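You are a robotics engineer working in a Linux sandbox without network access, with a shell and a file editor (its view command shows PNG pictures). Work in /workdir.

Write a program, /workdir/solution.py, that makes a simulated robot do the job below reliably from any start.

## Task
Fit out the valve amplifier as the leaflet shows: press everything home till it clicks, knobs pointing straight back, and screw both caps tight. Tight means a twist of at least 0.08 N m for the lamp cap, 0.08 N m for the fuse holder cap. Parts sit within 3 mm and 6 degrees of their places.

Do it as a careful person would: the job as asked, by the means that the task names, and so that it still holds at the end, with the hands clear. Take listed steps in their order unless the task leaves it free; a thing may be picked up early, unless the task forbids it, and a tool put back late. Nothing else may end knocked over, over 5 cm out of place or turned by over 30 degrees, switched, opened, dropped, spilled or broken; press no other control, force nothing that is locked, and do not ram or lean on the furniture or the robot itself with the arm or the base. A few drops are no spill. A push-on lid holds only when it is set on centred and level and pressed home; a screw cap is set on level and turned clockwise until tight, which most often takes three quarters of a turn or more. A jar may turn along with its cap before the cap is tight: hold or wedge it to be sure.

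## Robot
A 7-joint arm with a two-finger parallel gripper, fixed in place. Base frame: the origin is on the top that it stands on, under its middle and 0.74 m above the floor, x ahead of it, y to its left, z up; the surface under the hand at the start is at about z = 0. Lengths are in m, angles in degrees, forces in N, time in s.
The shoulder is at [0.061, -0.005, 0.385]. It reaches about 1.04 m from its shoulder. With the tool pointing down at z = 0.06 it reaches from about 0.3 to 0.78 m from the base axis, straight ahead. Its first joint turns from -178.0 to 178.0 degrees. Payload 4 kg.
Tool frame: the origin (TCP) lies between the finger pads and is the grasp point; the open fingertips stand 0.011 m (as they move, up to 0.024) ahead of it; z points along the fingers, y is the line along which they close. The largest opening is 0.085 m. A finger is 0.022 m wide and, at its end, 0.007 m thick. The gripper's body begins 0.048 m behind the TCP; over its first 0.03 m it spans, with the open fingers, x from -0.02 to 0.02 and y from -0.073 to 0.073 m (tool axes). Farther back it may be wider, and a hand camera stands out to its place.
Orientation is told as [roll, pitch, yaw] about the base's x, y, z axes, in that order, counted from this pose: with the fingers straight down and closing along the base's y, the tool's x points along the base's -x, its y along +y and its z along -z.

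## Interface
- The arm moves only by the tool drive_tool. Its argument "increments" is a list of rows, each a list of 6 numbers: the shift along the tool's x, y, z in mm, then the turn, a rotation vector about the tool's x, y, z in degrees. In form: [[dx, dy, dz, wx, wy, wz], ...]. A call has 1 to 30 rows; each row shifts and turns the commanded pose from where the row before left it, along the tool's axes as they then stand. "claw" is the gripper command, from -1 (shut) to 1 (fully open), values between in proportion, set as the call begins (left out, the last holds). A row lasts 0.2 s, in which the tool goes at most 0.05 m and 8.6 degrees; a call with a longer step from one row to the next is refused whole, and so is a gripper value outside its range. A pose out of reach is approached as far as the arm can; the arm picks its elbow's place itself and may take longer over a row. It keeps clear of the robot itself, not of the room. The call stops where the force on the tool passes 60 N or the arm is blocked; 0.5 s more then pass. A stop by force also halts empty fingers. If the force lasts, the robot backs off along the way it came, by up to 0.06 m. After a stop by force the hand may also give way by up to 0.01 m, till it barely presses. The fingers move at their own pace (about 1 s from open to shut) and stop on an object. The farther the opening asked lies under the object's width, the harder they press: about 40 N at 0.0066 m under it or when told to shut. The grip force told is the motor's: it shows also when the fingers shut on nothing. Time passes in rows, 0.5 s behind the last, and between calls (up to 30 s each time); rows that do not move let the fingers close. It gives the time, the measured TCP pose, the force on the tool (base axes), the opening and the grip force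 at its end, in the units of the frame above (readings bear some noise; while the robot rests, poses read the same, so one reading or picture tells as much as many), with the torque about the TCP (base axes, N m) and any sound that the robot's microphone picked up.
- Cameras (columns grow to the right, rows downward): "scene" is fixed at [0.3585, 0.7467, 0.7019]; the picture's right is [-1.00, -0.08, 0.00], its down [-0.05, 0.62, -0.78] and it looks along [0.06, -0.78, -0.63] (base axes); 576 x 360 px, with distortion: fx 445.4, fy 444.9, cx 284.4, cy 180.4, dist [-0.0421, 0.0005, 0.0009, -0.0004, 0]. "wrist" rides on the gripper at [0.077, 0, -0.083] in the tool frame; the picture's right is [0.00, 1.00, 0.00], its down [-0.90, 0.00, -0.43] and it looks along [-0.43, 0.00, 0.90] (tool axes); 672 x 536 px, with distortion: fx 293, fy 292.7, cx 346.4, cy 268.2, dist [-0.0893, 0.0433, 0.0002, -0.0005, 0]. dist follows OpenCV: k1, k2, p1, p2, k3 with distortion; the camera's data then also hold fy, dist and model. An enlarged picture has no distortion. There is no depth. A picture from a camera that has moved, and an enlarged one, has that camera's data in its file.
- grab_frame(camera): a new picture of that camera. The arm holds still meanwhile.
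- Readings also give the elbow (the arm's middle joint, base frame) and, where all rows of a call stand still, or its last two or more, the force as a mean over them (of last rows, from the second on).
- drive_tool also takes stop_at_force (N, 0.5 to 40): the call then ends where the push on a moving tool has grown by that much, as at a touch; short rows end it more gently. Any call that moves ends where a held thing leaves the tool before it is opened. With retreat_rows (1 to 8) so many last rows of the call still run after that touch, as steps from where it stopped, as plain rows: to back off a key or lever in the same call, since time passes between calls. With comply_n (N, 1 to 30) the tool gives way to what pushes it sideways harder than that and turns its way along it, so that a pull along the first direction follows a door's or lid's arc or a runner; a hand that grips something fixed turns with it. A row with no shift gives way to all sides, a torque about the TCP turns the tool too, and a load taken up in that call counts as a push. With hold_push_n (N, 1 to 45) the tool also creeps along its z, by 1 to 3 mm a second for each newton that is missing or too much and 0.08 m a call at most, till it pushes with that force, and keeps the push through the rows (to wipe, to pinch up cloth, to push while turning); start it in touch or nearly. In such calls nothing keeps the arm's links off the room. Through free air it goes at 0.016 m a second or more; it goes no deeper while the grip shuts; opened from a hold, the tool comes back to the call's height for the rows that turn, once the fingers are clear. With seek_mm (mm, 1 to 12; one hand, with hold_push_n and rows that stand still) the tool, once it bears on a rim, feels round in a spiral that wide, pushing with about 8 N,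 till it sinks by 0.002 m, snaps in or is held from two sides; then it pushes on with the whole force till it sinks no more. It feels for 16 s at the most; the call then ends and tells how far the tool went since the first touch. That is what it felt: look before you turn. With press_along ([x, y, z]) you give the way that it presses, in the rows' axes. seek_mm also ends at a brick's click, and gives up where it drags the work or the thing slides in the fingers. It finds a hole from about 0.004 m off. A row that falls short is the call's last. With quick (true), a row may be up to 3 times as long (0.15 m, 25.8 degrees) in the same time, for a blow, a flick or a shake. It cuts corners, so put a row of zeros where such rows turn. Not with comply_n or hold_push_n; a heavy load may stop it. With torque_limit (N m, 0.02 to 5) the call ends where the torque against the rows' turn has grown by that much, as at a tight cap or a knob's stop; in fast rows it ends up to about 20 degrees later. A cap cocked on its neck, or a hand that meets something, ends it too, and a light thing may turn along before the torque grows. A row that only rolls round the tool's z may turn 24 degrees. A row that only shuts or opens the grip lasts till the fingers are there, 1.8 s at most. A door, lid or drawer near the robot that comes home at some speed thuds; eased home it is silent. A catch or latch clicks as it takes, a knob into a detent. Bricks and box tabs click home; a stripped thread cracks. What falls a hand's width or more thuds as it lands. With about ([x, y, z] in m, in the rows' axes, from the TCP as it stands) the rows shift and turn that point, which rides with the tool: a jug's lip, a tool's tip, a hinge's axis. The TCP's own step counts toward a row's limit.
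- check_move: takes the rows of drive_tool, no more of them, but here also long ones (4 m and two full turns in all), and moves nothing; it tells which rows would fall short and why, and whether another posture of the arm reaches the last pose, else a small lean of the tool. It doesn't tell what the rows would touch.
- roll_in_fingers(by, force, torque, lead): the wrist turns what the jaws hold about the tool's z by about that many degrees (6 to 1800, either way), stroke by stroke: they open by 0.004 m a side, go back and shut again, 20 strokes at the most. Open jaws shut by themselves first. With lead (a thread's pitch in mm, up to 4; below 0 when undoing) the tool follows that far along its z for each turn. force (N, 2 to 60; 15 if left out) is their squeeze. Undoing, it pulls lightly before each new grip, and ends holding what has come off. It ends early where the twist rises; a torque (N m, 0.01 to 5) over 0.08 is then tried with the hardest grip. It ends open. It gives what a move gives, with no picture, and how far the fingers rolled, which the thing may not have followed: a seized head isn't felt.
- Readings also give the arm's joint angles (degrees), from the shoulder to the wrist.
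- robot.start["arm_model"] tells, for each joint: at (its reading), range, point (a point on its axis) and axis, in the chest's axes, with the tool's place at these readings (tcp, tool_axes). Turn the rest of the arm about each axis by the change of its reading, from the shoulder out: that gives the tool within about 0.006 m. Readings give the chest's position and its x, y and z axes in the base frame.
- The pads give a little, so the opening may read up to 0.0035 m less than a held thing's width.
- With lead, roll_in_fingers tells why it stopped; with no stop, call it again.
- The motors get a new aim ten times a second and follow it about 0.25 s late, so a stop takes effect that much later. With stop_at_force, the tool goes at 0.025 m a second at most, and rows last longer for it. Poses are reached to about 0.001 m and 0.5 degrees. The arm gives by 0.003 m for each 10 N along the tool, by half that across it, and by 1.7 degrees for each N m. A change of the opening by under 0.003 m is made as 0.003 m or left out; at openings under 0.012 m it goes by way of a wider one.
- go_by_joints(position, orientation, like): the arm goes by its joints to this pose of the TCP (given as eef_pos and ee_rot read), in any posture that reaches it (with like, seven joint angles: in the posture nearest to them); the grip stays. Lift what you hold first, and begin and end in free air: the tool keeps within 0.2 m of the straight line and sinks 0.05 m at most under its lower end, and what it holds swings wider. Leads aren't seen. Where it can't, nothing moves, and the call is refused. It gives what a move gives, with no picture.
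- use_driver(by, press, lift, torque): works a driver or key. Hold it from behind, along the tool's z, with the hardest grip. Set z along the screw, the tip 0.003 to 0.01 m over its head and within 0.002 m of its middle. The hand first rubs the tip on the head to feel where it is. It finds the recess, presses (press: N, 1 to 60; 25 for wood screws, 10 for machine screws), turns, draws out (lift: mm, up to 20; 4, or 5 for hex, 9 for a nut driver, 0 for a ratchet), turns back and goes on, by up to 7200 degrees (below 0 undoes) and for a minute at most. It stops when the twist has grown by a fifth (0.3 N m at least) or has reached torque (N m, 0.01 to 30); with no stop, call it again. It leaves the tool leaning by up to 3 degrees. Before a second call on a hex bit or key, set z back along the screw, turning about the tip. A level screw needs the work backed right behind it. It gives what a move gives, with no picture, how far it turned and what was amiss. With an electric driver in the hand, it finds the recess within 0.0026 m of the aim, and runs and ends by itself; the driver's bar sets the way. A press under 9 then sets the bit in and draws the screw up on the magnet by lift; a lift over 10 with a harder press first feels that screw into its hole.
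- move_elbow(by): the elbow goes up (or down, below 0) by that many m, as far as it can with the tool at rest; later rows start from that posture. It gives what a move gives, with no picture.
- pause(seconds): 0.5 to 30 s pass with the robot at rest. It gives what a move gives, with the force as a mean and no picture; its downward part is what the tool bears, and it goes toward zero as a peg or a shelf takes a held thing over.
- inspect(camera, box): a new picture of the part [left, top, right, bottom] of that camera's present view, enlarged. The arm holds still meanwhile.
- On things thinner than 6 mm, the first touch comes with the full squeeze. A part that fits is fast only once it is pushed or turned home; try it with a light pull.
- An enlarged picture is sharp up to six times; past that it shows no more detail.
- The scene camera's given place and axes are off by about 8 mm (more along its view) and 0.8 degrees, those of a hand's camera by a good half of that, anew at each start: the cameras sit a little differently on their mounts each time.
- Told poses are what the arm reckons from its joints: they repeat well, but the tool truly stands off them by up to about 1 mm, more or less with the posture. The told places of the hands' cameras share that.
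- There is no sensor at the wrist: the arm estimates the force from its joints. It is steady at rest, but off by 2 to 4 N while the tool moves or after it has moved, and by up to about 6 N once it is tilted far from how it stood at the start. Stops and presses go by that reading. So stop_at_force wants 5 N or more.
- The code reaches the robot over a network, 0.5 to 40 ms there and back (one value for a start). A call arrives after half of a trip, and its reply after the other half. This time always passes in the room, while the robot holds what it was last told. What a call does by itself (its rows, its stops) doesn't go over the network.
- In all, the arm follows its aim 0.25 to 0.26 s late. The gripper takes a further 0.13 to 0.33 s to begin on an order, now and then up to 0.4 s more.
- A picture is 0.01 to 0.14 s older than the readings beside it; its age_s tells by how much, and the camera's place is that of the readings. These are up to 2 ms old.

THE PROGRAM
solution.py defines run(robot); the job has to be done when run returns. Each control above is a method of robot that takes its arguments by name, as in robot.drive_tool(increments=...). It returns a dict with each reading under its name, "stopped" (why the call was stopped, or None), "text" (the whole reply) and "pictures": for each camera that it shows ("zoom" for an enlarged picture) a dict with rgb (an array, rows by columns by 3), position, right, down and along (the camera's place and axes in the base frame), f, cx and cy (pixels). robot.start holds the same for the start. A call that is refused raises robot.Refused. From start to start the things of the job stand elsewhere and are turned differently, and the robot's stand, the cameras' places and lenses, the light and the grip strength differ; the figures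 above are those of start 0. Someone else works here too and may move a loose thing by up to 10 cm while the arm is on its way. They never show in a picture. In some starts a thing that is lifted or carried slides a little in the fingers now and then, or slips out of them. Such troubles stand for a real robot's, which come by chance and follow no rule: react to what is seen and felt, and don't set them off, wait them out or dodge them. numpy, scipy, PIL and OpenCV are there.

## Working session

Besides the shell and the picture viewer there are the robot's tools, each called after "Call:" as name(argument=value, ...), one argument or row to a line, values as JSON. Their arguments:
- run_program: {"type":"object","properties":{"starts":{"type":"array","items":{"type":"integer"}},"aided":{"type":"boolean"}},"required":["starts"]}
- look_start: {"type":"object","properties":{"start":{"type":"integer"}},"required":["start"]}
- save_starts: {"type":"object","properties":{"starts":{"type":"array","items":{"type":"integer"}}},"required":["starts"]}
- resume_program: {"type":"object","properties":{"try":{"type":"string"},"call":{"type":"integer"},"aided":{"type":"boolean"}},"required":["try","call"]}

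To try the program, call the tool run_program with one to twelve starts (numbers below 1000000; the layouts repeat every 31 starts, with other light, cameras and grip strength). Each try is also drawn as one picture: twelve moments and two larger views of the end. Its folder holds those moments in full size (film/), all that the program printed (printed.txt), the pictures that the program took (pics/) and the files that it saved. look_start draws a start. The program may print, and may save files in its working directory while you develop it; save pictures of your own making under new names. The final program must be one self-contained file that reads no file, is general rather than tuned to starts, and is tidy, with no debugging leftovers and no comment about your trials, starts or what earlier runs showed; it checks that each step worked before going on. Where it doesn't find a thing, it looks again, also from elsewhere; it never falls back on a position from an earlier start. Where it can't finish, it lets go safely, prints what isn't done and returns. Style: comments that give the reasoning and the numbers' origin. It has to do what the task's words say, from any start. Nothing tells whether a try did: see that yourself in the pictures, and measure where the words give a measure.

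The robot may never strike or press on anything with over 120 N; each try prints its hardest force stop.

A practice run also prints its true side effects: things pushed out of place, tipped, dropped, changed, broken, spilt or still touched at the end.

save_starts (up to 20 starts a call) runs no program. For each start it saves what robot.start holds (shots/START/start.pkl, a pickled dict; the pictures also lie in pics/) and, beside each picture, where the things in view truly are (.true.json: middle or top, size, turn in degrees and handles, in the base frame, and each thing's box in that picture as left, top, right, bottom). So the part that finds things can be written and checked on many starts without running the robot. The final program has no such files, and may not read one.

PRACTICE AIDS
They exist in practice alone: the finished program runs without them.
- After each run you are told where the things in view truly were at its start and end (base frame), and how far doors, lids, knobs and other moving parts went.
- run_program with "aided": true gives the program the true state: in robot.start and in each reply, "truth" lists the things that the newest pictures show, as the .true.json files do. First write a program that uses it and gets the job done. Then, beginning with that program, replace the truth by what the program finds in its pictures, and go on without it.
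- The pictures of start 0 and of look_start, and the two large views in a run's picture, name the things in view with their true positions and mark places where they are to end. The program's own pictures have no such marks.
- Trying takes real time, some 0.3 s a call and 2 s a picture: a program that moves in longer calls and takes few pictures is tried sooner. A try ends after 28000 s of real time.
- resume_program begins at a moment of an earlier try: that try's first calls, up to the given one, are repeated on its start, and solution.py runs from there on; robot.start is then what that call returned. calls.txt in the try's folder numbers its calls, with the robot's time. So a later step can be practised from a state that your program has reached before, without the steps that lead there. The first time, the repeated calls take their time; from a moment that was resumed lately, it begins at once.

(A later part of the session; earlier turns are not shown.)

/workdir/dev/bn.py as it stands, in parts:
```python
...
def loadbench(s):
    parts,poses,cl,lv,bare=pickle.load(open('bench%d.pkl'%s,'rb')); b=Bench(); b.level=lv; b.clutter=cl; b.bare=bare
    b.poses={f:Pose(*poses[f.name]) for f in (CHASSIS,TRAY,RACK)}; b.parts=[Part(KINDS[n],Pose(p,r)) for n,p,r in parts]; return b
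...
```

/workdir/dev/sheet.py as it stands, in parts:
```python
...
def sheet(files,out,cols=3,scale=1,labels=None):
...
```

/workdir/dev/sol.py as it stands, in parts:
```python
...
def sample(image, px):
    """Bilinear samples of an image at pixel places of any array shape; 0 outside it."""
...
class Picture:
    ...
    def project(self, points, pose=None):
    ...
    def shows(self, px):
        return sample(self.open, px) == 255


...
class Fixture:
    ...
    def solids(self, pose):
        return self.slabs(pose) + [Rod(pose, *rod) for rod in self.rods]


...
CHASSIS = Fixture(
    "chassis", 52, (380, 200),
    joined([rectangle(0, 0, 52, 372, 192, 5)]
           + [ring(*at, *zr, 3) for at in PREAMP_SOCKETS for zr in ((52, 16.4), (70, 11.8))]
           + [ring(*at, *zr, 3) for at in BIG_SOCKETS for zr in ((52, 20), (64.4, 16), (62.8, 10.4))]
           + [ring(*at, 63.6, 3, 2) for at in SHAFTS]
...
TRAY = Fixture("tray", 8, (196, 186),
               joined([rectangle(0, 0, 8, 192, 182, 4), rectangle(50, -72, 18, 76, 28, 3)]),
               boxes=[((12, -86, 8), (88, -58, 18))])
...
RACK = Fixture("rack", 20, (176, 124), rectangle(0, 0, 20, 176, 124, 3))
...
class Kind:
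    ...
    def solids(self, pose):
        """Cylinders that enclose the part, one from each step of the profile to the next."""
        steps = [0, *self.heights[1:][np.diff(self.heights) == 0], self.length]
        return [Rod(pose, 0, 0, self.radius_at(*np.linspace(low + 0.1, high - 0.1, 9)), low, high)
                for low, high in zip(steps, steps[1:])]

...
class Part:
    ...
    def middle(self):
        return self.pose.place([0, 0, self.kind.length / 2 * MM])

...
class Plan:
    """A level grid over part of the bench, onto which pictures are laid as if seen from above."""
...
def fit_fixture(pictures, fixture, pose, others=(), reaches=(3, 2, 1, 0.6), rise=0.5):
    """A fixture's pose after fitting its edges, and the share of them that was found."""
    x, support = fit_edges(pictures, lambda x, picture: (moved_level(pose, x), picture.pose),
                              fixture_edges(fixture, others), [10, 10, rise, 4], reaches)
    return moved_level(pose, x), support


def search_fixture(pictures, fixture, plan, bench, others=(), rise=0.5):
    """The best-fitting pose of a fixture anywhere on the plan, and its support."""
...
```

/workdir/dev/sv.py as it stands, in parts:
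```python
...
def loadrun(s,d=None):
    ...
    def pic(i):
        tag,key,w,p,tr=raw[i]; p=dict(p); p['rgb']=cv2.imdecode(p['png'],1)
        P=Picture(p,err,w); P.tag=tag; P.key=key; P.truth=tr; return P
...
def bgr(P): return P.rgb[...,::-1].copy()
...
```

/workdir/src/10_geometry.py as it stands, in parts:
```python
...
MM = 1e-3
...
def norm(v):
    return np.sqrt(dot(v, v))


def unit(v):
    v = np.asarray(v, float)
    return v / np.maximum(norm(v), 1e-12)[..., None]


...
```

```bash
cd /workdir; cat src/65_grips.py src/70_survey.py; cd dev; for f in sv.py d1.py d2.py bn.py p1.py tools.py data.py sheet.py; do echo "#### $f"; cat $f; done
```

```text
# --------------------------------------------------------------------------------------
# Choosing how to hold a part
# --------------------------------------------------------------------------------------

SPINS = np.arange(0, 360, 15.0)  # of the hand about a part's axis
PAD_HALF, PAD_DEPTH = 11, 28     # mm of a finger's pad that are used
LEAST_MARGIN = 2 * MM            # between a part and each open finger
LEAST_GAP = 0.8 * MM             # between the hand and anything else


@dataclass
class Grips:
    """Ways to hold a kind of part: the tool's pose in the part's frame before any spin about its
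    axis, the width held, and a cost that is 0 for a perfectly firm and sure grip."""
    pose: Pose
    width: np.ndarray
    cost: np.ndarray

    def __getitem__(self, index):
        return Grips(self.pose[index], self.width[index], self.cost[index])

    def tools(self, pose):
        """Tool poses (grip, spin) on a part at this pose."""
        return (pose @ Pose(rot=about(UP, SPINS)))[None] @ self.pose[:, None]

    @property
    def tilt(self):
        return angle_between(self.pose.axis, -UP)


@functools.cache
def side_grips(kind):
    """Grips across the part's width. The hand tilts about the line along which the fingers close:
    at 0 it comes over the part's top, at 90 from the side."""
    step = np.clip(kind.radius / 3.5, 1.2, 4)
    tilts = np.r_[0, np.outer((1, -1), [8, 15, 22, 30, 37, 45, 52, 60, 68, *range(75, 180, 15)]).ravel()]
    tilt, out, up = grid(tilts, step * np.arange(-6, 7),
                         np.arange(0, kind.length + 8, max(step, kind.length / 16)))
    rot, tip = POINTING_DOWN @ about(Y, tilt), np.stack([out, 0 * out, up], -1)
    # How far each point of the part's axis lies inside the pad's outline.
    heights = np.arange(0.25, kind.length, 0.5)
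    across, _, ahead = np.moveaxis((np.outer(heights, UP) - tip[:, None]) @ rot, -1, 0)
    inset = np.minimum(PAD_HALF - np.abs(across), -ahead)
    radii = kind.radius_at(heights)
    half = np.sqrt(np.maximum(radii ** 2 - np.minimum(inset + 0.7, 0) ** 2, 0)).max(1)
    touching = (inset > 0.8) & (-ahead < PAD_DEPTH) & (radii > half[:, None] - 0.45)
    contact, deepest = 0.5 * touching.sum(1), np.where(touching, inset, 0).max(1)
    off_middle = np.abs((touching @ heights) / np.maximum(touching.sum(1), 1) / kind.length - 0.55)
    cost = (2.5 * np.maximum(0, 1 - contact / min(1.3 * kind.radius + 3, 16)) ** 2
            + 2 * np.maximum(0, 1 - deepest / min(kind.radius, 7)) ** 2 + 1.5 * off_middle)
    width = np.round(2 * half) * MM
    grips = Grips(Pose(tip * MM, rot) @ Pose(-np.outer(tip_reach(width), UP)), width, cost)
    grips = grips[(contact >= 2.5) & (half > kind.radius - 2.3)]  # never by the pins
    # The part's far end must not meet the knuckles.
    return grips[hand_gaps(kind.solids(Pose()), grips.pose, grips.width + 5 * MM, MM) > 0]


@functools.cache
def end_grips(kind):
    """Grips from end to end, for a part that lies too close to other things to be taken by its sides."""
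    aside, depth = grid((0, -3, 3, -6, 6), (kind.radius * 0.4, kind.radius * 0.7))
    width = np.full(len(aside), kind.length * MM)
    pose = Pose([0, 0, kind.length / 2 * MM], about(X, 90.0)) @ Pose(
        np.stack([aside * MM, 0 * aside, depth * MM - tip_reach(width)], -1))
    return Grips(pose, width, 1 + np.abs(aside) / 6 + (1 - depth / kind.radius))[width < FULLY_OPEN - 3 * MM]


def hand_gaps(solids, tools, widths, enough, hopeless=0.0):
    gaps = np.zeros(len(tools))
    for width in np.unique(widths.round(3)):
        use = widths.round(3) == width
        gaps[use] = clearance(solids, tools[use], hand_balls(min(width, FULLY_OPEN)), enough, hopeless)
    return gaps


@dataclass
class Goal:
    """Where to put a part down."""
    pose: Pose
    cost: float = 0.0
    keyed: bool = False  # whether its turn about its own axis matters
    seat: object = None  # the hole or shaft that it goes into or onto, if any


@dataclass
class Transfer:
    grip: Pose  # the tool in the part's frame
    width: float
    goal: Goal
    place: Pose  # the tool at the goal
    cost: float


class Planner:
    def __init__(self, bench):
        self.bench = bench
        self.failed = []  # tool poses at which a grasp went wrong

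    def rate(self, tools, widths, *without):
        """The cost of having the hand at these poses (any array shape), open and shut."""
        bench, shape = self.bench, tools.pos.shape[:-1]
        tools, widths = stacked([tools]), np.broadcast_to(widths, shape).ravel()
        cost = np.where(tools.axis[:, 2] < -0.3, 0.0, np.inf)  # at most 72 degrees from upright
        solids = bench.solids(*without)
        slabs = [s for s in solids if isinstance(s, Box) and s.top < tools.pos[:, 2].min() - 5 * MM]
        others = [s for s in solids if s not in slabs]

        def add(costs):
            use = np.flatnonzero(np.isfinite(cost))
            if len(use):
                cost[use] += costs(tools[use], widths[use])

        def nearness(solids, opened, ample, weight, least=LEAST_GAP):
            def costs(tools, widths):
                gaps = hand_gaps(solids, tools, widths + opened, ample, least)
                return np.where(gaps < least, np.inf, weight * np.minimum(1 - gaps / ample, 3) ** 2)
            return costs

        add(nearness(slabs, 0, 3 * MM, 1))
        add(nearness(others, 2 * LEAST_MARGIN, 7 * MM, 3))
        add(lambda tools, _: posture(tools)[1])
        add(nearness(others, 0, 2 * MM, 0))
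        add(nearness(bench.leaflet_room(), 0, 20 * MM, 1, least=-np.inf))
        # Clutter is known only roughly, and cloth gives way, so nearing it merely costs.
        add(nearness(bench.clutter, 2 * LEAST_MARGIN, 6 * MM, 1, least=-np.inf))
        for pose in self.failed:
            alike = (norm(tools.pos - pose.pos) < 12 * MM) & (dot(tools.rot, pose.rot).sum(-1) > 2.85)
            cost += 3 * alike
        return cost.reshape(shape)

    def plan(self, part, goals, grips, ignoring=None, limit=12.0):
        """The cheapest transfer of a part to one of the goals, or None if all cost over the limit."""
        upright = [goal.pose.axis[2] > 0.7 for goal in goals]
        floor = grips.cost + (tilt_cost(grips.tilt) if all(upright) else 0)
        best, order = None, np.argsort(floor)
        size = 400 if part.lying else 60
        for first in range(0, len(order), size):
            if floor[order[first]] + min(goal.cost for goal in goals) > limit - 0.8:
                break
            batch = grips[order[first:first + size]]
            picks = batch.tools(part.pose)
            askew = angle_between(picks.rot[..., 1], UP) - 90  # of the line along which they close
            sound = np.abs(askew) < 36
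            pick = np.full(sound.shape, np.inf)
            if sound.any():
                pick[sound] = self.rate(picks[sound], (batch.width[:, None] + 0 * askew)[sound], part, ignoring)
            pick += batch.cost[:, None] + (askew / 20) ** 2
            for goal in goals:
                use = np.flatnonzero(pick.min(1) + floor[order[first]] - batch.cost + goal.cost < limit)
                use = use[np.argsort(pick.min(1)[use])[:60]]
                if not len(use):
                    continue
                places = batch[use].tools(goal.pose)
                place = (self.rate(places, batch.width[use, None], part, ignoring) + goal.cost
                         + tilt_cost(angle_between(places.axis, -UP))
                         + ((angle_between(places.rot[..., 1], UP) - 90) / 10) ** 2)
                total = pick[use] + (place if goal.keyed else place.min(1, keepdims=True))
                grip, spin = np.unravel_index(total.argmin(), total.shape)
                if total[grip, spin] < limit:
                    limit = total[grip, spin]
                    best = Transfer(part.pose.inverse() @ picks[use[grip], spin], batch.width[use[grip]], goal,
                                    places[grip, spin if goal.keyed else place[grip].argmin()], limit)
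        return best

    def free_places(self, part, count=3):
        """Open, level places within easy reach, the nearest to the part first."""
        bench = self.bench
        cells, hits = np.unique(np.round(bench.bare / 0.03), axis=0, return_counts=True)
        points = np.c_[cells * 0.03, np.full(len(cells), bench.level)][hits > 0.9 * hits.max()]
        room = distance_to(bench.things(part) + ROBOT_STAND + bench.clutter + bench.leaflet_room(),
                           points + UP * 6 * MM)
        reach = norm((points - SHOULDER)[:, :2])
        # Keep a hand's breadth from where no bench was seen: that may be its edge.
        inland = (norm(points[:, None] - points) < 0.065).sum(1) >= 12
        cost = norm(points - part.middle) + 4 * np.maximum(0, 0.07 - room) + 2 * np.abs(reach - 0.42)
        cost[(room < 0.035) | ~inland] = np.inf
        places = []
        while len(places) < count and np.isfinite(cost.min()):
            places.append(points[cost.argmin()])
            cost[norm(points - places[-1]) < 0.05] = np.inf
        return places


def tilt_cost(tilt):
    """A hand that comes from above presses best and leaves the part straightest."""
    return (tilt / 40) ** 2


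# --------------------------------------------------------------------------------------
# Surveying the bench
# --------------------------------------------------------------------------------------

class Surveyor:
    def __init__(self, mover):
        self.mover, self.arm, self.bench = mover, mover.arm, mover.bench

    def find_chassis(self):
        """Finds the chassis from high up, then calibrates the camera's mount on it."""
        for side in (15, 55, -25, 95, -65):
            middle = SHOULDER * [1, 1, 0] + 0.3 * heading(side)
            self.mover.look(middle, 0.62, slanted(5, side), dips=[-12])
            pose, support = search_fixture([self.arm.picture()], CHASSIS, Plan(middle, 0.45, 3 * MM),
                                           self.bench.level, rise=5)
            if support > 0.45:
                self.bench.poses[CHASSIS] = pose
                if self.calibrate():
                    return
                del self.bench.poses[CHASSIS]
        raise Trouble("the chassis was not found")

    def calibrate(self):
        """Rolling the tool shows the camera's offset across it, leaning shows the offset along it."""
        row, pictures = self.bench.row(), []
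        for along, slant, side, roll in ((-60, 30, 180, -100), (0, 10, 0, -100), (60, 30, 0, 0),
                                         (0, 22, -90, 0), (-60, 30, 180, 100), (60, 25, 0, 100)):
            point = row.place(np.array([along, -15, CHASSIS.top]) * MM)
            spins = bearing(point - SHOULDER) + 180 + roll + np.array([0, -20, 20, -40, 40])
            with contextlib.suppress(Trouble):
                self.mover.look(point, 0.28, slanted(slant, row.yaw + side + np.array([0, -30, 30, -60, 60])), spins)
                pictures.append(self.arm.picture())
        if len(pictures) < 4:
            return False
        self.arm.mount_error, pose, support = calibrate(pictures, self.bench.poses[CHASSIS])
        self.bench.poses[CHASSIS], self.bench.level = pose, pose.pos[2]
        for picture in pictures:
            picture.pose = picture.told @ self.arm.mount_error
        self.pictures = pictures
        return support > 0.5

    def views(self, point, radius, distance, slant, bearings):
        """A wide picture and a close-up of the ball about a point, from each of the bearings."""
        wide, close = [], []
        for side in bearings:
            try:
                self.mover.look(point, distance, slanted(slant, side + np.array([0, -20, 20])))
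            except Trouble:
                continue
            wide.append(self.arm.picture())
            close.append(self.arm.close_up(point, radius))
        return wide, close


#### sv.py
from sol import *
import pickle,glob,time,os
from sheet import sheet
RUNS={0:'015',10:'015',13:'015',16:'015',17:'015',19:'015',25:'015',28:'015',5:'016',9:'016',22:'016',26:'016'}
def loadrun(s,d=None):
    d=d or '../runs/%s_start%d/'%(RUNS[s],s)
    st=pickle.load(open(d+'state.pkl','rb')); err=Calibration(Pose(*st['err']))
    bench=Bench()
    for f in (CHASSIS,TRAY,RACK): bench.poses[f]=Pose(*st['poses'][f.name])
    bench.level=bench.poses[CHASSIS].pos[2]
    raw=pickle.load(open(d+'pics.pkl','rb'))
    def pic(i):
        tag,key,w,p,tr=raw[i]; p=dict(p); p['rgb']=cv2.imdecode(p['png'],1)
        P=Picture(p,err,w); P.tag=tag; P.key=key; P.truth=tr; return P
    err.plate_rgb=tuple(st['plate']) if 'plate' in st else tuple(plate(bench,pic))
    return bench,raw,pic
def bgr(P): return P.rgb[...,::-1].copy()
def dots(im,P,pts,col=(0,0,255),r=10):
    for u,v in P.project(pts): cv2.circle(im,(int(u*16),int(v*16)),r,col,-1,cv2.LINE_AA,4)
    return im
def med(P,pts):
    px=P.project(pts); ok=P.shows(px)
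    return np.median(sample(P.rgb,px[ok]),0) if ok.sum()>30 else None
def gridpts(pose,xs,ys,z):
    x,y=grid(xs,ys); return pose.place(np.c_[x,y,0*x+z]*MM)
def plate(b,pic): return np.median([med(pic(i),gridpts(b.poses[CHASSIS],np.arange(-180,180,5),np.arange(-90,40,5),52)) for i in range(1,7)],0)
#### d1.py
from sv import *
import sys
HOMES=([(KNOB,TRAY,xy,8) for xy in [(-68,18),(-6,18),(56,18),(-56,-25),(6,-25),(68,-25)]]+[(FUSE,TRAY,FUSE_HOLE,8),(BULB,TRAY,BULB_HOLE,8),(LAMP_CAP,TRAY,(-70,-70),8),(FUSE_CAP,TRAY,(-22,-70),8)]
  +[(SHIELD,TRAY,(x,68),8) for x in(-65,0,65)]+[(PREAMP,RACK,xy,13) for xy in SMALL_HOLES]+[(k,RACK,xy,9) for k,xy in zip((POWER,POWER,RECTIFIER),LARGE_HOLES)])
def draw(im,P,part,col=(0,0,255)):
    pts,_=part_edges(part.kind,[])(P,part.pose); dots(im,P,part.pose.place(pts),col,8)
if __name__=='__main__':
  for s in map(int,sys.argv[1:]):
    b,raw,pic=loadrun(s); t=time.time()
    V={f:[pic(i) for i,r in enumerate(raw) if r[0]==f.name] for f in (TRAY,RACK)}
    for f in V: b.poses[f],_=fit_fixture(V[f][1::2],f,Pose([*b.poses[f].pos[:2],b.level],b.poses[f].rot),rise=0.05)
    out=[]
    for k,f,xy,z in HOMES:
        S=fit_part(V[f][1::2],k,b.place(f,xy,z),b.things()); d=b.poses[f].local(S.part.pose.pos)/MM-[*xy,z]
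        out.append('%s %d/%d%s'%(k.name[:2]+k.name[-1],S.edges*100,S.tints*100,'' if norm(d)<1 else '(%.1f %.1f %.1f)'%tuple(d)))
    print(s,' '.join(out),'t%.0f'%(time.time()-t))
#### d2.py
from d1 import *
def survey(s,verbose=True):
    b,raw,pic=loadrun(s); t=time.time()
    V={f:[pic(i) for i,r in enumerate(raw) if r[0]==f.name] for f in (TRAY,RACK)}
    for f in V: b.poses[f],_=fit_fixture(V[f][1::2],f,Pose([*b.poses[f].pos[:2],b.level],b.poses[f].rot),rise=0.05)
    def homes(f): return [fit_part(V[f][1::2],k,b.place(f,xy,z),b.things()) for k,ff,xy,z in HOMES if ff is f]
    a=homes(RACK); p=b.poses[RACK]; b.poses[RACK]=p@Pose(rot=about(UP,180.)); c=homes(RACK)
    if sum(x.score for x in a)>sum(x.score for x in c): b.poses[RACK]=p; c=a
    S=homes(TRAY)+c; b.parts=[x.part for x in S if x.score>0.08]; missing=[x.part.kind for x in S if x.score<=0.08]
    ims=[]; out=[]
    for k in (RECTIFIER,POWER,SHIELD,PREAMP,LAMP_CAP,KNOB,FUSE_CAP,BULB,FUSE):
        n=missing.count(k)
        if not n: continue
        f=RACK if k in(RECTIFIER,POWER,PREAMP) else TRAY
        tm=TintMap(V[f],Plan(b.poses[f].pos,0.26,2*MM),b); L=tm.sightings(k)
        out.append('%s x%d '%(k.name[:6],n)+' '.join('%d/%d%s'%(x.edges*100,x.tints*100,'' if x.part.lying else 'u') for x in L[:n+2]))
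        for x in L[:n]:
            b.parts.append(x.part); P=min([p for p in V[f] if p.shows(p.project(x.part.middle))],key=lambda p:p.pixel_size(x.part.middle)*(1+3*(1-unit(p.pose.pos-x.part.middle)[2])))
            u,v=P.project(x.part.middle); r=max(k.length*0.8,25)*MM/P.pixel_size(x.part.middle); sc=100/r
            im=cv2.warpAffine(bgr(P),np.array([[sc,0,100-u*sc],[0,sc,100-v*sc]]),(200,200),flags=cv2.INTER_CUBIC)
            pts,_=part_edges(k,[])(P,x.part.pose)
            for a,c in (P.project(x.part.pose.place(pts))-[u,v])*sc+100: cv2.circle(im,(int(a*16),int(c*16)),10,(0,0,255),-1,cv2.LINE_AA,4)
            cv2.putText(im,'%d %s'%(s,k.name[:6]),(2,12),0,.45,(0,255,255)); ims.append(im)
    tms=[TintMap(V[f],Plan(b.poses[f].pos,0.26,2*MM),b) for f in V]; b.clutter=[Clutter(t) for t in tms]; b.bare=np.vstack([t.bare() for t in tms])
    if verbose: print(s,' | '.join(out),'t%.0f'%(time.time()-t))
    return b,V,ims
if __name__=='__main__':
    ims=[]
    for s in map(int,sys.argv[1:]):
        b,V,im=survey(s); ims+=im
        pickle.dump(([(p.kind.name,p.pose.pos,p.pose.rot) for p in b.parts],{f.name:(p.pos,p.rot) for f,p in b.poses.items()},b.clutter,b.level,b.bare),open('bench%d.pkl'%s,'wb'))
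    sheet(ims,'../view/a.png',9,1)
#### bn.py
from sv import *
KINDS={k.name:k for k in (KNOB,FUSE,BULB,FUSE_CAP,LAMP_CAP,PREAMP,SHIELD,POWER,RECTIFIER)}
def loadbench(s):
    parts,poses,cl,lv,bare=pickle.load(open('bench%d.pkl'%s,'rb')); b=Bench(); b.level=lv; b.clutter=cl; b.bare=bare
    b.poses={f:Pose(*poses[f.name]) for f in (CHASSIS,TRAY,RACK)}; b.parts=[Part(KINDS[n],Pose(p,r)) for n,p,r in parts]; return b
def topview(b,res=0.002):
    x,y=np.meshgrid(np.arange(0.8,-0.1,-res),np.arange(0.8,-0.65,-res),indexing='ij'); im=np.zeros(x.shape+(3,),np.uint8)
    for z,v in ((6,70),(19,130),(35,200)):
        p=np.dstack([x,y,0*x+b.level+z*MM]); im[distance_to(b.clutter,p)<0]=(v,0,0)
    for z,v in ((4,50),(13,110),(30,160),(60,255)):
        p=np.dstack([x,y,0*x+b.level+z*MM]); im[distance_to(b.things()+ROBOT_STAND,p)<0]=(0,v,v)
    return im
if __name__=='__main__': sheet([topview(loadbench(s)) for s in RUNS],'../view/a.png',4,0.65,list(RUNS))
#### p1.py
from bn import *
import sys
SE=[(KNOB,xy,55) for xy in SHAFTS]+[(FUSE,FUSE_HOLDER,52),(BULB,LAMP_HOLDER,52),(FUSE_CAP,FUSE_HOLDER,70),(LAMP_CAP,LAMP_HOLDER,60)]+[(PREAMP,xy,53) for xy in PREAMP_SOCKETS]+[(SHIELD,xy,54) for xy in PREAMP_SOCKETS]+[(k,xy,53.3) for k,xy in zip((POWER,POWER,RECTIFIER),BIG_SOCKETS)]
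def desc(T,part):
    if T is None: return 'NONE'
    tip=T.grip.place([0,0,tip_reach(T.width)])/MM
    return 'c%.1f a%d h%d w%d'%(T.cost,angle_between(T.grip.axis,-UP),tip[2],T.width*1e3)
if __name__=='__main__':
  t=time.time(); print([(k.name,len(side_grips(k).cost)) for k in KINDS.values()],time.time()-t)
  for s in map(int,sys.argv[1:]):
    b=loadbench(s); pl=Planner(b); out=[]; t0=time.time()
    for k,xy,z in SE:
        part=min([p for p in b.parts if p.kind is k and not p.fitted],key=lambda p:p.lying); t=time.time()
        goal=b.place(CHASSIS,xy,z)@Pose(rot=about(UP,90.))
        goals=[Goal(goal,keyed=k is KNOB)]+([Goal(goal.shifted(UP*6*MM),1)] if k in(BULB,FUSE) else [])
        T=pl.plan(part,goals,side_grips(k)); o='%s%s %s'%(k.name[:2]+k.name[-1],'*' if part.lying else '',desc(T,part))
        if part.lying or T is None:
            fp=pl.free_places(part)
            o+=' [up %s]'%desc(pl.plan(part,[Goal(Pose(p)) for p in fp],side_grips(k)),part)
            if T is None:
                lg=[Goal(b.lay_down(k,fp[0],y)) for y in (0,90,180,270)]
                o+=' [lay %s][end %s]'%(desc(pl.plan(part,lg,side_grips(k)),part),desc(pl.plan(part,lg,end_grips(k)),part) if len(end_grips(k).cost) else '-')
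        if part.lying or T is None or T.cost>3: out.append(o+' t%.0f'%(time.time()-t))
        part.pose=goal; part.fitted=True
    print(s,'T%.0f'%(time.time()-t0),' | '.join(out),flush=True)
#### tools.py

# ---------------- development helpers ----------------
import pickle, time, sys
class Spy:
    """Wraps the robot: logs calls and keeps pictures."""
    def __init__(s, robot, verbose=True):
        s.r=robot; s.start=robot.start; s.Refused=robot.Refused; s.pics=[]; s.verbose=verbose; s.n=0; s.f=open('log.txt','w'); s.last=robot.start; s.tag=''
    def note(s,*a):
        print(*a,file=s.f,flush=True)
    def __getattr__(s,name):
        def call(**k):
            s.n+=1
            try: r=getattr(s.r,name)(**k)
            except s.Refused as e:
                s.note(s.n,name,'REFUSED',e); raise
            if 'eef_pos' in r:
                s.last=r
                skip=('time','eef_pos','ee_rot','ft_force','ft_torque','width','gripper_force','joint angles','elbow','chest position','chest axes','truth','joints allow a turn')
                extra=[l for l in r['text'].split('\n') if l and not l.startswith(skip)]
                kk={a:(b if a!='increments' else len(b)) for a,b in k.items() if a not in('like','position','orientation')}
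                kk={a:(round(b,2) if isinstance(b,float) else b) for a,b in kk.items()}
                s.note(s.n,name,kk,'t',r['time'],r['eef_pos'],r['ee_rot'],'F',r['ft_force'],'T',r['ft_torque'],'w',r['width'],r['gripper_force'],'q',[round(x) for x in r['joint angles']],' | '.join(extra)[:600])
            if name in('grab_frame','inspect'):
                for key,p in r['pictures'].items():
                    d=dict(p); d['png']=cv2.imencode('.png',np.asarray(d.pop('rgb')))[1]
                    s.pics.append((s.tag,key,s.last['width'],d,r.get('truth')))
                s.note(s.n,name,'pic',len(s.pics)-1,s.tag)
            return r
        return call
    def dump(s): pickle.dump(s.pics,open('pics.pkl','wb'))
def pp(P): return (P.pos*1e3).round(1), rotvec_of(P.rot).round(1)
#### data.py
from sol import *
import pickle,glob,time
from sheet import sheet
def load(f):
    out=[]
    for k,l,r in pickle.load(open(f,'rb')):
        p=next(iter(r['pictures'].values()))
        if 'png' in p: p['rgb']=cv2.imdecode(p['png'],1)
        out.append((k,l,p,r.get('truth')))
    return out
def show(P,pts,im=None,col=(0,0,255)):
    im=P.rgb[...,::-1].copy() if im is None else im
    for u,v in P.project(pts): cv2.circle(im,(int(u*16),int(v*16)),10,col,-1,cv2.LINE_AA,4)
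    return im
#### sheet.py
import cv2,numpy as np,sys
def sheet(files,out,cols=3,scale=1,labels=None):
    ims=[cv2.imread(f) if isinstance(f,str) else f for f in files]
    ims=[cv2.resize(i,None,fx=scale,fy=scale,interpolation=cv2.INTER_AREA if scale<1 else cv2.INTER_CUBIC) for i in ims]
    h=max(i.shape[0] for i in ims);w=max(i.shape[1] for i in ims)
    rows=(len(ims)+cols-1)//cols
    S=np.zeros((rows*h,cols*w,3),np.uint8)
    for k,i in enumerate(ims):
        i=i.copy()
        if i.ndim==2: i=cv2.cvtColor(i,cv2.COLOR_GRAY2BGR)
        if labels: cv2.putText(i,str(labels[k]),(3,14),0,0.5,(0,255,255),1)
        S[k//cols*h:k//cols*h+i.shape[0],k%cols*w:k%cols*w+i.shape[1]]=i
    cv2.imwrite(out,S)
if __name__=='__main__':
    a=sys.argv
    sheet(a[4:],a[1],int(a[2]),float(a[3]),[f.split('/')[-1][:-4] for f in a[4:]])
```

```bash
cd /workdir/dev; time python3 p1.py 0 10 16 17 19 25 28 5 9 22 26; cat exp.py e3.py e4.py e5.py
```

```text
[('knob', 758), ('fuse', 5833), ('bulb', 4547), ('fuse cap', 1962), ('lamp cap', 2004), ('preamp valve', 3838), ('shield', 3470), ('power valve', 2341), ('rectifier', 2384)] 1.1642658710479736
0 T10 bub* NONE [up NONE] [lay NONE][end c7.2 a90 h13 w26] t1 | pre* NONE [up NONE] [lay NONE][end c3.1 a90 h27 w55] t1 | shd* c4.2 a68 h32 w29 [up c7.3 a59 h52 w29] t1 | shd* c2.4 a45 h51 w29 [up c2.0 a45 h51 w29] t1
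10 T9 bub* NONE [up NONE] [lay c9.5 a75 h0 w10][end NONE] t2 | shd* c4.1 a68 h32 w29 [up c4.0 a68 h28 w29] t1
16 T11 bub* NONE [up c8.2 a68 h13 w11] [lay c3.3 a90 h21 w11][end NONE] t2 | pre* NONE [up NONE] [lay NONE][end c2.4 a90 h27 w55] t2 | shd* NONE [up c11.1 a52 h24 w29] [lay c1.7 a105 h7 w29][end c11.1 a90 h30 w62] t2
17 T13 bub* NONE [up c7.1 a68 h13 w11] [lay c3.0 a90 h23 w11][end c4.5 a90 h13 w26] t2 | pre* c5.2 a59 h41 w21 [up c4.8 a59 h41 w21] t1 | pre* NONE [up NONE] [lay c3.9 a90 h6 w21][end NONE] t2 | shd* c11.4 a68 h19 w29 [up NONE] t1 | shd* c2.3 a36 h44 w29 [up c2.2 a36 h44 w29] t0 | shd* c4.8 a59 h35 w29 [up c4.1 a59 h35 w29] t1
19 T10 bub* NONE [up c8.8 a68 h13 w11] [lay c5.1 a68 h9 w11][end NONE] t3 | pre* c6.4 a59 h34 w21 [up c5.6 a59 h24 w21] t1 | shd* c1.1 a21 h23 w29 [up c1.0 a21 h23 w29] t0
25 T12 bub* NONE [up NONE] [lay c4.4 a90 h1 w10][end NONE] t2 | pre* NONE [up c4.2 a68 h24 w21] [lay c1.1 a90 h41 w21][end c1.7 a90 h27 w55] t2 | shd* NONE [up NONE] [lay c0.3 a105 h36 w29][end NONE] t2 | shd* c4.1 a45 h48 w29 [up c3.7 a45 h48 w29] t1 | shd* c10.2 a68 h28 w29 [up c8.5 a68 h16 w29] t1
28 T10 bub* NONE [up NONE] [lay NONE][end c10.1 a90 h13 w26] t2 | pre* NONE [up NONE] [lay NONE][end NONE] t1 | shd* c6.5 a68 h23 w29 [up c10.6 a37 h24 w29] t1
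5 T10 bub* NONE [up c6.8 a68 h14 w11] [lay c3.4 a90 h0 w9][end c4.0 a90 h13 w26] t2 | pre* NONE [up NONE] [lay NONE][end NONE] t1 | shd* c5.4 a68 h32 w29 [up c4.9 a52 h24 w29] t1
9 T10 bub* c5.7 a37 h11 w11 [up c3.4 a37 h9 w11] t1 | pre* c7.3 a52 h34 w21 [up c6.2 a52 h24 w21] t1 | shd* c7.7 a37 h28 w29 [up c4.9 a52 h23 w29] t1 | rer* NONE [up NONE] [lay c2.2 a90 h85 w28][end -] t1
22 T9 bub* NONE [up NONE] [lay c4.9 a90 h14 w11][end NONE] t2 | pre* c8.9 a59 h34 w21 [up c8.0 a59 h34 w21] t1 | shd* c4.2 a68 h39 w29 [up NONE] t1 | shd* c2.0 a36 h32 w29 [up c1.6 a36 h24 w29] t0
26 T12 pre* NONE [up NONE] [lay NONE][end NONE] t1 | pre* c2.0 a29 h27 w21 [up c1.8 a29 h20 w21] t0 | shd* c2.4 a44 h24 w29 [up c1.6 a44 h20 w29] t0 | shd* c4.8 a68 h39 w29 [up c4.3 a59 h40 w29] t1 | poe* NONE [up NONE] [lay NONE][end c2.2 a90 h40 w81] t1 | rer* NONE [up NONE] [lay c1.3 a105 h79 w28][end -] t1
def restore(robot,path):
    robot=Spy(robot); st=pickle.load(open(path,'rb'))
    arm=Arm.__new__(Arm); arm.robot=robot; arm.reading=robot.start; arm.offset=st['offset']; arm.mount_error=Pose(*st['err']); arm.lens=st['lens']; arm.clicks=0
    bench=Bench()
    for f in (CHASSIS,TRAY,RACK):
        p=Pose(*st['poses'][f.name]); bench.poses[f]=Pose(np.r_[p.pos[:2],0],p.rot)
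    return robot,arm,bench,Mover(arm,bench)
def homes(bench):
    P={}
    for i,(xy,yaw) in enumerate(zip([(-68,18),(-6,18),(56,18),(-56,-25),(6,-25),(68,-25)],[20,-35,50,-10,30,-55])):
        P['k%d'%i]=Part(KNOB,bench.place(TRAY,xy,8)@Pose(rot=about(UP,90.+yaw)))
    P['fuse']=Part(FUSE,bench.place(TRAY,FUSE_HOLE,8)); P['bulb']=Part(BULB,bench.place(TRAY,BULB_HOLE,8))
    P['lcap']=Part(LAMP_CAP,bench.place(TRAY,(-70,-70),8)); P['fcap']=Part(FUSE_CAP,bench.place(TRAY,(-22,-70),8))
    P['shield']=Part(SHIELD,bench.place(TRAY,(65,68),8))
    for i,xy in enumerate(SMALL_HOLES): P['p%d'%i]=Part(PREAMP,bench.place(RACK,xy,13))
    for i,xy in enumerate(LARGE_HOLES): P['b%d'%i]=Part([POWER,POWER,RECTIFIER][i],bench.place(RACK,xy,9))
    bench.parts=list(P.values()); return P
def simple_plan(mover,part,goal,h,dia,keyed=False,alphas=(0,8,-8,15,-15,22,-22,30,-30)):
    bench=mover.bench; w=dia*MM
    al,s1,s2=grid(alphas,np.arange(0,360,15),[0] if keyed else np.arange(0,360,15))
    if keyed: s2=s1
    def tool(P,al,s): return P@Pose([0,0,h*MM],about(UP,s)@POINTING_DOWN@about(Y,al))@Pose([0,0,-tip_reach(w)])
    A,B=tool(part.pose,al,s1),tool(goal,al,s2)
    sol=bench.solids(part); balls=hand_balls(round(w+0.012,3))
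    def ev(P,s):
        u,inv=np.unique(np.c_[al,s],axis=0,return_inverse=True); T=tool(P,u[:,0],u[:,1])
        g=clearance(sol,T,balls); return (posture(T)[1]+np.where(g<1*MM,np.inf,0)+np.maximum(0,5-g/MM)*.3)[inv.ravel()]
    c=ev(part.pose,s1)+ev(goal,s2)+np.abs(al)/8
    i=c.argmin(); print('plan',part.kind.name,'alpha',al[i],s1[i],s2[i],'cost',c[i].round(2)); assert np.isfinite(c[i])
    return A[i],B[i]
def pick(mover,part,A,dia,lift=0.04):
    arm=mover.arm; arm.open_to((dia+14)*MM)
    mover.travel(A.shifted(UP*0.06)); arm.glide(A.shifted(UP*0.025)); arm.settle(A.shifted(UP*0.025)); arm.glide(arm.tool.shifted(-UP*0.025),step=0.01); arm.settle(A)
    arm.open_to(0); mover.bench.parts.remove(part); mover.load=Part(part.kind,arm.tool.inverse()@part.pose)
    arm.glide(arm.tool.shifted(UP*lift),step=0.01)
def foot(mover,goal,tag):
    p=mover.arm.tool@mover.load.pose; d=(p.pos-goal.pos)*1e3
    s='%s foot dx %.1f dy %.1f z %.1f F %s w %.1f'%(tag,d[0],d[1],p.pos[2]*1e3,mover.arm.reading['ft_force'],mover.arm.width*1e3); print(s); mover.arm.robot.note(s)
def held_pic(mover):
    p=mover.arm.tool@mover.load.pose; mover.arm.close_up(p.place([0,0,0.01]),0.035)
def release(mover,dia,part):
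    arm=mover.arm; part.pose=arm.tool@mover.load.pose; arm.open_to((dia+12)*MM); mover.load=None; mover.bench.parts.append(part)
    arm.glide(arm.tool.shifted(UP*0.06),step=0.015)
def tool_at(P,h,w,al,s): return P@Pose([0,0,h*MM],about(UP,s)@POINTING_DOWN@about(Y,al))@Pose([0,0,-tip_reach(w)])
def press_top(mover,P,forces=(10,20,30,40,45)):
    arm=mover.arm; arm.open_to(0)
    al,s=grid((0,8,-8,15,-15,22,-22,30,-30),np.arange(0,360,15)); T=tool_at(P,0,0,al,s); c=posture(T)[1]+np.abs(al)/4; T=T[c.argmin()]
    mover.travel(T.shifted(UP*.03)); arm.glide(T.shifted(UP*.005),step=.01); arm.settle(T.shifted(UP*.005))
    arm.glide(arm.tool.shifted(-UP*.015),step=.004,stop_at_force=6)
    along=(arm.tool.rot.T@-UP).tolist()
    for f in forces:
        c=arm.clicks; arm.follow([],rest=6,hold_push_n=f,press_along=along)
        print('top push',f,((arm.tool.place([0,0,tip_reach(0)])-P.pos)*1e3).round(1),arm.reading['ft_force'],arm.reading.get('heard'))
        if arm.clicks>c: break
    arm.glide(arm.tool.shifted(UP*.04),step=.01)
def truth_of(robot,name):
    return [(t['centre'],t['yaw'],t['tilt']) for t in robot.last.get('truth',[]) if t['name']==name]
def run(robot):
    robot,arm,bench,mover=restore(robot,'/workdir/runs/008_start29/state.pkl'); P=homes(bench)
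    back=Pose(rot=about(UP,90.))
    try:
      for name,xy,mouth,h,dia,keyed in (('fuse',FUSE_HOLDER,76,26,6.3,0),('bulb',LAMP_HOLDER,66,18,10.6,0)):
        part=P[name]; goal=bench.place(CHASSIS,xy,mouth)@back; robot.tag=name
        A,B=simple_plan(mover,part,goal.shifted(-UP*0.008),h,dia,keyed); 
        pick(mover,part,A,dia)
        mover.load.pose=Pose(mover.load.pose.pos,(B.inverse()@goal).rot)
        T=goal.shifted(UP*0.004)@mover.load.pose.inverse()
        mover.travel(T.shifted(UP*0.02)); arm.glide(T,step=0.01); arm.settle(T); foot(mover,goal,'hover'); held_pic(mover)
        arm.glide(arm.aim.shifted(-UP*(mouth-48)*MM),step=0.004,stop_at_force=6); foot(mover,goal,'touch')
        release(mover,dia,part); arm.close_up(part.middle,0.03); print(truth_of(robot,'mains fuse'))
        press_top(mover,Pose(part.top,goal.rot),(6,12,20,28,36,45)); arm.close_up(part.middle,0.03); print(truth_of(robot,'mains fuse'))
      for name,xy,mouth,h,dia in (('lcap',LAMP_HOLDER,66,9,22.6),('fcap',FUSE_HOLDER,76,8,20.8)):
        part=P[name]; goal=bench.place(CHASSIS,xy,mouth); robot.tag=name; al=-25.
        s=np.arange(0,360,5.); ok=np.isfinite(posture(tool_at(goal,h,dia*MM,al,s))[1])
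        mid=bearing(goal.local(2*goal.pos-SHOULDER)); 
        s=np.arange(0,360,5.); c=posture(tool_at(goal,h,dia*MM,al,s))[1]; mid=bearing(heading(s[ok]).mean(0))
        c=posture(tool_at(part.pose,h,dia*MM,al,s))[1]; A=tool_at(part.pose,h,dia*MM,al,s[c.argmin()])
        pick(mover,part,A,dia)
        T=tool_at(goal,h,dia*MM,al,mid+45); mover.load.pose=T.inverse()@goal
        mover.travel(T.shifted(UP*0.04)); arm.glide(T.shifted(UP*.012),step=0.01); arm.settle(T.shifted(UP*.012)); foot(mover,goal,'hover'); held_pic(mover)
        arm.glide(arm.aim.shifted(-UP*.022),step=0.004,stop_at_force=5); foot(mover,goal,'touch')
        along=(arm.tool.rot.T@-UP).tolist()
        stops=0
        for stroke in range(7):
            for part_stroke in range(3):
                st=arm.follow([arm.aim.turned(about(UP,-5.*k),goal.pos) for k in range(1,7)],hold_push_n=6,press_along=along,torque_limit=0.12)
                foot(mover,goal,'%d.%d yaw %.0f T %s %s %s %s'%(stroke,part_stroke,(arm.tool@mover.load.pose).yaw,arm.reading['ft_torque'],(st or '')[11:30],arm.reading.get('heard'),truth_of(robot,'lamp cap') if name=='lcap' else ''))
                if st: stops+=1
            held_pic(mover)
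            z=(arm.tool@mover.load.pose).pos[2]
            arm.open_to((dia+8)*MM)
            if stops>=4: break
            G=Pose([*goal.pos[:2],z],goal.rot); arm.aim=arm.tool
            s0=(arm.tool@mover.load.pose).yaw-goal.yaw; arm.follow([tool_at(G,h,dia*MM,al,mid+45+wrap(s0)*(1-k/12)) for k in range(1,13)]); arm.settle(tool_at(G,h,dia*MM,al,mid+45)); arm.open_to(0)
        mover.load=None; arm.aim=arm.tool; arm.glide(arm.tool.shifted(UP*.06)); arm.close_up(goal.pos,0.04)
    finally:
        robot.dump()
def run(robot):
    robot,arm,bench,mover=restore(robot,'/workdir/runs/008_start29/state.pkl'); P=homes(bench)
    back=Pose(rot=about(UP,90.))
    try:
      for name,xy,mouth,h,dia,keyed in (('fuse',FUSE_HOLDER,76,26,6.3,0),):
        part=P[name]; goal=bench.place(CHASSIS,xy,mouth)@back; robot.tag=name
        A,B=simple_plan(mover,part,goal.shifted(-UP*0.008),h,dia,keyed); 
        pick(mover,part,A,dia)
        mover.load.pose=Pose(mover.load.pose.pos,(B.inverse()@goal).rot)
        T=goal.shifted(UP*0.004)@mover.load.pose.inverse()
        mover.travel(T.shifted(UP*0.02)); arm.glide(T,step=0.01); arm.settle(T)
        arm.glide(arm.tool.shifted(-UP*(mouth-48)*MM),step=0.004,stop_at_force=6); foot(mover,goal,'touch')
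        release(mover,dia,part)
      for name,xy,mouth,h,dia in (('fcap',FUSE_HOLDER,76,8,20.8),('lcap',LAMP_HOLDER,66,9,22.6)):
        part=P[name]; goal=bench.place(CHASSIS,xy,mouth); robot.tag=name; al=-25.
        s=np.arange(0,360,5.); ok=np.isfinite(posture(tool_at(goal,h,dia*MM,al,s))[1]); mid=bearing(heading(s[ok]).mean(0))
        c=posture(tool_at(part.pose,h,dia*MM,al,s))[1]; A=tool_at(part.pose,h,dia*MM,al,s[c.argmin()])
        pick(mover,part,A,dia)
        T=tool_at(goal,h,dia*MM,al,mid+45); mover.load.pose=T.inverse()@goal
        mover.travel(T.shifted(UP*0.04)); arm.glide(T.shifted(UP*.012),step=0.01); arm.settle(T.shifted(UP*.012))
        arm.glide(arm.tool.shifted(-UP*.022),step=0.004,stop_at_force=6); foot(mover,goal,'touch')
        along=(arm.tool.rot.T@-UP).tolist()
        def tr():
            r=robot.grab_frame(camera='wrist');  return [(t['name'][:4],t['centre'][2],t['yaw']) for t in r['truth'] if 'cap' in t['name']]
        robot.grab_frame(camera='scene'); print(tr())
        for stroke in range(22):
            ts=[];zs=[]
            N=1 if stroke<10 else 3; T0=arm.tool; heard=[]
            for part_stroke in range(N):
                st=arm.follow([T0.turned(about(UP,-5.*(k+part_stroke*18//N)),goal.pos) for k in range(1,18//N+1)],**(dict(hold_push_n=6,press_along=along) if stroke<2 else {}))
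                heard+=[arm.reading['heard']] if arm.reading.get('heard') else []; ts.append(arm.reading['ft_torque'][2]); zs.append(round(float((arm.tool@mover.load.pose).pos[2]*1e3),1))
            print(stroke,'Tz',ts,'z',zs[::2],'w',arm.width,arm.reading['ft_force'],heard,[t for t in tr() if t[0][0]==name[0]] if stroke>7 else '')
            if stroke>0: z-=0.00015
            if stroke==0: z=(arm.tool@mover.load.pose).pos[2]
            arm.open_to((dia+8)*MM); t0=arm.reading['ft_torque'][2]
            G=Pose([*goal.pos[:2],z],goal.rot)
            def goback():
                s0=(arm.tool@mover.load.pose).yaw-goal.yaw; arm.follow([tool_at(G,h,dia*MM,al,mid+45+wrap(s0)*(1-k/12)) for k in range(1,13)]); arm.settle(tool_at(G,h,dia*MM,al,mid+45),0.6*MM)
            goback()
            if stroke==21:
                ts=[]
                for part_stroke in range(6):
                    arm.follow([arm.tool.turned(about(UP,-5.*k),goal.pos) for k in range(1,4)]); ts.append(arm.reading['ft_torque'][2])
                print('free',ts); break
            t1=arm.reading['ft_torque'][2]; arm.open_to(0)
        mover.load=None; arm.glide(arm.tool.shifted(UP*.06))
    finally:
        robot.dump()
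def run(robot):
    robot=Spy(robot); arm=Arm(robot); bench=Bench(); mover=Mover(arm,bench); sv=Surveyor(mover)
    try:
        robot.tag='chassis'; sv.find_chassis()
        row=bench.row()
        for fx,x,y in ((RACK,-0.312,-0.02),(TRAY,0.325,0.02)):
            robot.tag=fx.name
            p=row.place([x,y,0.015])
            wide,close=sv.views(p,0.125,0.31,19,row.yaw+np.array([45,135,225,315]))
            pose,sup=search_fixture(wide,fx,Plan(p,0.25,0.002),bench.level,rise=0.05)
            pose,sup2=fit_fixture(close,fx,pose,rise=0.05)
            print(fx.name,round(sup,2),round(sup2,2),len(wide),end='; ')
            bench.poses[fx]=pose
        pickle.dump(dict(offset=arm.offset,err=(arm.mount_error.pos,arm.mount_error.rot),poses={f.name:(p.pos,p.rot) for f,p in bench.poses.items()},lens=arm.lens),open('state.pkl','wb'))
        T={tuple(t['centre']):t for l in robot.pics for t in l[4]}
        lying=[]
        bench.parts=[Part(RECTIFIER,bench.place(RACK,xy,9)) for xy in LARGE_HOLES+SMALL_HOLES]+[Part(SHIELD,bench.place(TRAY,(x,68),8)) for x in(-65,0,65)]
        for t in T.values():
            if t['tilt']>20 and all(norm(np.subtract(t['centre'],u['centre']))>0.01 for u in lying): lying.append(t)
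        if len(lying)<6: lying.append(dict(name='block',centre=bench.place(TRAY,(60,-72),20).pos.round(3).tolist()))
        pickle.dump(lying,open('lying.pkl','wb'))
        for i,t in enumerate(sorted(lying,key=lambda t:t['centre'][1])):
            robot.tag='part %s %s'%(t['name'],t['centre'])
            sv.views(np.array(t['centre']),0.05,0.2,24,row.yaw+np.array([30,150,270]))
    finally:
        robot.dump()
real	1m57.685s
user	3m29.307s
sys	0m2.814s
```

View /workdir/start0/pics/000_scene.png

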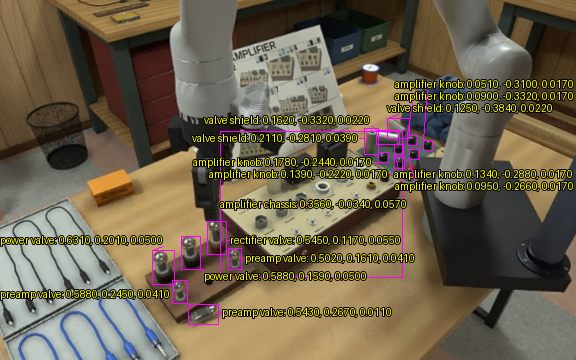

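```bash
cd /workdir/dev; cat > h1.py <<'E'
from bn import *
import sys
ims=[];lab=[]
for s,names in ((0,('bulb','preamp valve')),(10,('bulb',)),(28,('bulb','preamp valve')),(5,('preamp valve',)),(26,('preamp valve','power valve','rectifier')),(16,('preamp valve',)),(25,('bulb',))):
    b=loadbench(s); _,raw,pic=loadrun(s)
    V=[pic(i) for i,r in enumerate(raw) if r[0] in('tray','rack')][::2]
    for p in b.parts:
        if p.lying and p.kind.name in names:
            P=min([v for v in V if v.shows(v.project(p.middle))],key=lambda v:-unit(v.pose.pos-p.middle)[2])
            pl=Plan(p.middle,0.075,0.5*MM); pts=np.dstack([pl.xy,0*pl.xy[...,0]+p.middle[2]])
            im=sample(bgr(P),P.project(pts)); im=np.ascontiguousarray(im.transpose(1,0,2)[::-1,::-1])
            ims.append(im); lab.append('%d %s %s'%(s,p.kind.name[:6],(p.middle*1e3).round().astype(int)))
sheet(ims,'../view/a.png',4,1,lab)
E
python3 h1.py
```

```text
(no output)
```

View /workdir/view/a.png

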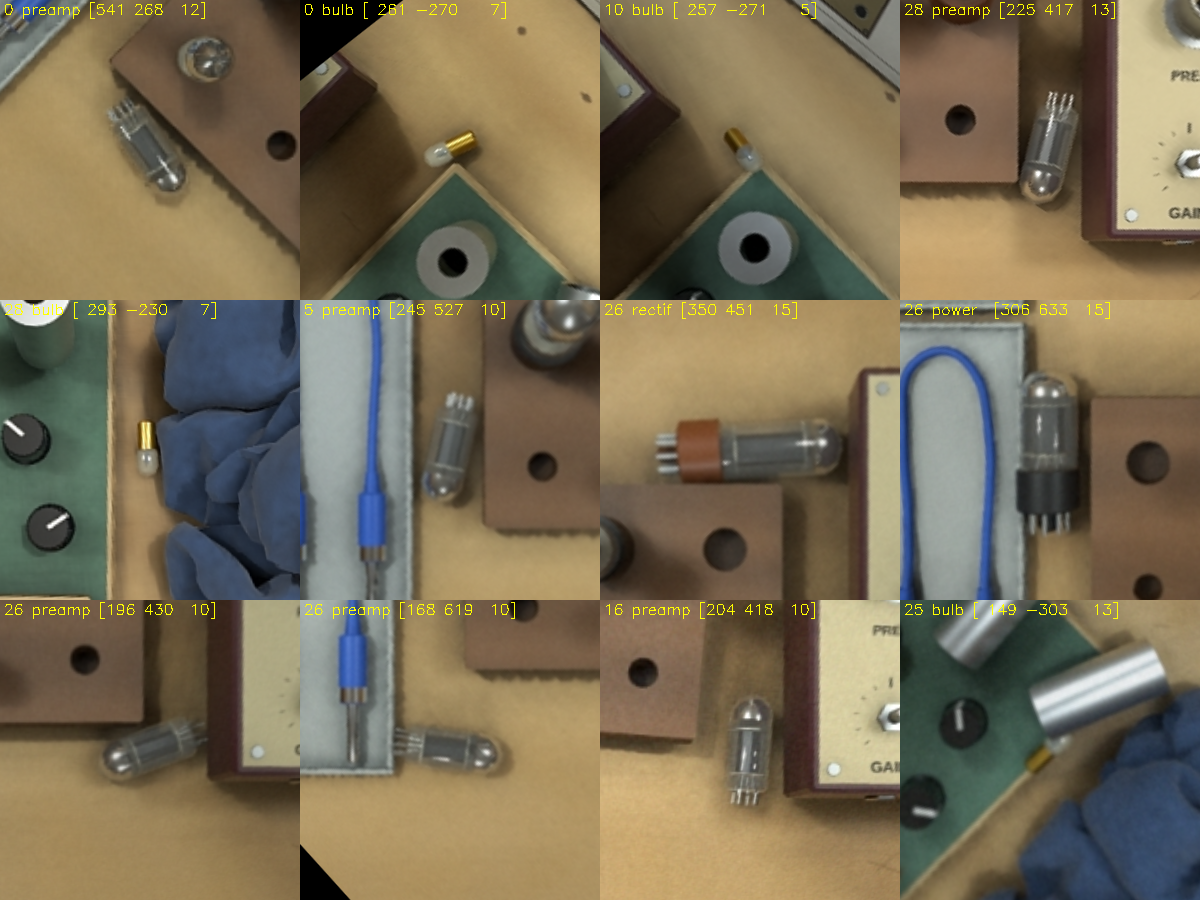

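```bash
cd /workdir/dev; cat > h2.py <<'E'
from sv import *
for s in (0,5,13,17,22,26):
    b,raw,pic=loadrun(s); out=[]
    for end in (RACK,TRAY):
        V=[pic(i) for i,r in enumerate(raw) if r[0]==end.name]
        for f in (RACK,TRAY):
            t=time.time()
            pose,sup=search_fixture(V[::2],f,Plan(b.poses[end].pos,0.25,0.002),b.level,CHASSIS.solids(b.poses[CHASSIS]),rise=0.05)
            _,s2=fit_fixture(V[1::2],f,pose,rise=0.05)
            out.append('%s@%s %.2f %.2f d%.0f'%(f.name,end.name,sup,s2,norm(pose.pos-b.poses[f].pos)*1e3))
    print(s,' | '.join(out),'t%.1f'%(time.time()-t),flush=True)
E
python3 h2.py; ls ../runs/009* ../runs/011*; grep -c pic ../runs/009*/log.txt; grep pic ../runs/009*/log.txt | head -30
```

```text
0 rack@rack 0.59 0.52 d0 | tray@rack 0.37 0.31 d866 | rack@tray 0.32 0.19 d642 | tray@tray 0.79 0.69 d0 t1.4
5 rack@rack 0.68 0.80 d0 | tray@rack 0.40 0.26 d664 | rack@tray 0.32 0.19 d629 | tray@tray 0.75 0.57 d0 t1.4
13 rack@rack 0.71 0.80 d0 | tray@rack 0.37 0.47 d872 | rack@tray 0.29 0.24 d672 | tray@tray 0.73 0.64 d0 t1.7
17 rack@rack 0.70 0.63 d0 | tray@rack 0.39 0.68 d908 | rack@tray 0.33 0.21 d630 | tray@tray 0.71 0.68 d187 t1.3
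22 rack@rack 0.66 0.56 d0 | tray@rack 0.33 0.38 d843 | rack@tray 0.29 0.27 d630 | tray@tray 0.79 0.67 d0 t1.3
26 rack@rack 0.79 0.82 d0 | tray@rack 0.36 0.39 d869 | rack@tray 0.32 0.19 d637 | tray@tray 0.77 0.64 d0 t1.5
../runs/009_start29:
calls.txt
film
film.png
log.txt
pics
pics.pkl
printed.txt
solution.py

../runs/011_start29:
calls.txt
film
film.png
log.txt
pics
pics.pkl
printed.txt
solution.py
18
17 inspect pic 0 k0
24 inspect pic 1 k0
27 inspect pic 2 k0
44 inspect pic 3 fuse
51 inspect pic 4 fuse
54 inspect pic 5 fuse
69 inspect pic 6 bulb
76 inspect pic 7 bulb
79 inspect pic 8 bulb
98 inspect pic 9 p2
105 inspect pic 10 p2
108 inspect pic 11 p2
131 inspect pic 12 shield
138 inspect pic 13 shield
141 inspect pic 14 shield
165 inspect pic 15 b1
172 inspect pic 16 b1
175 inspect pic 17 b1
```

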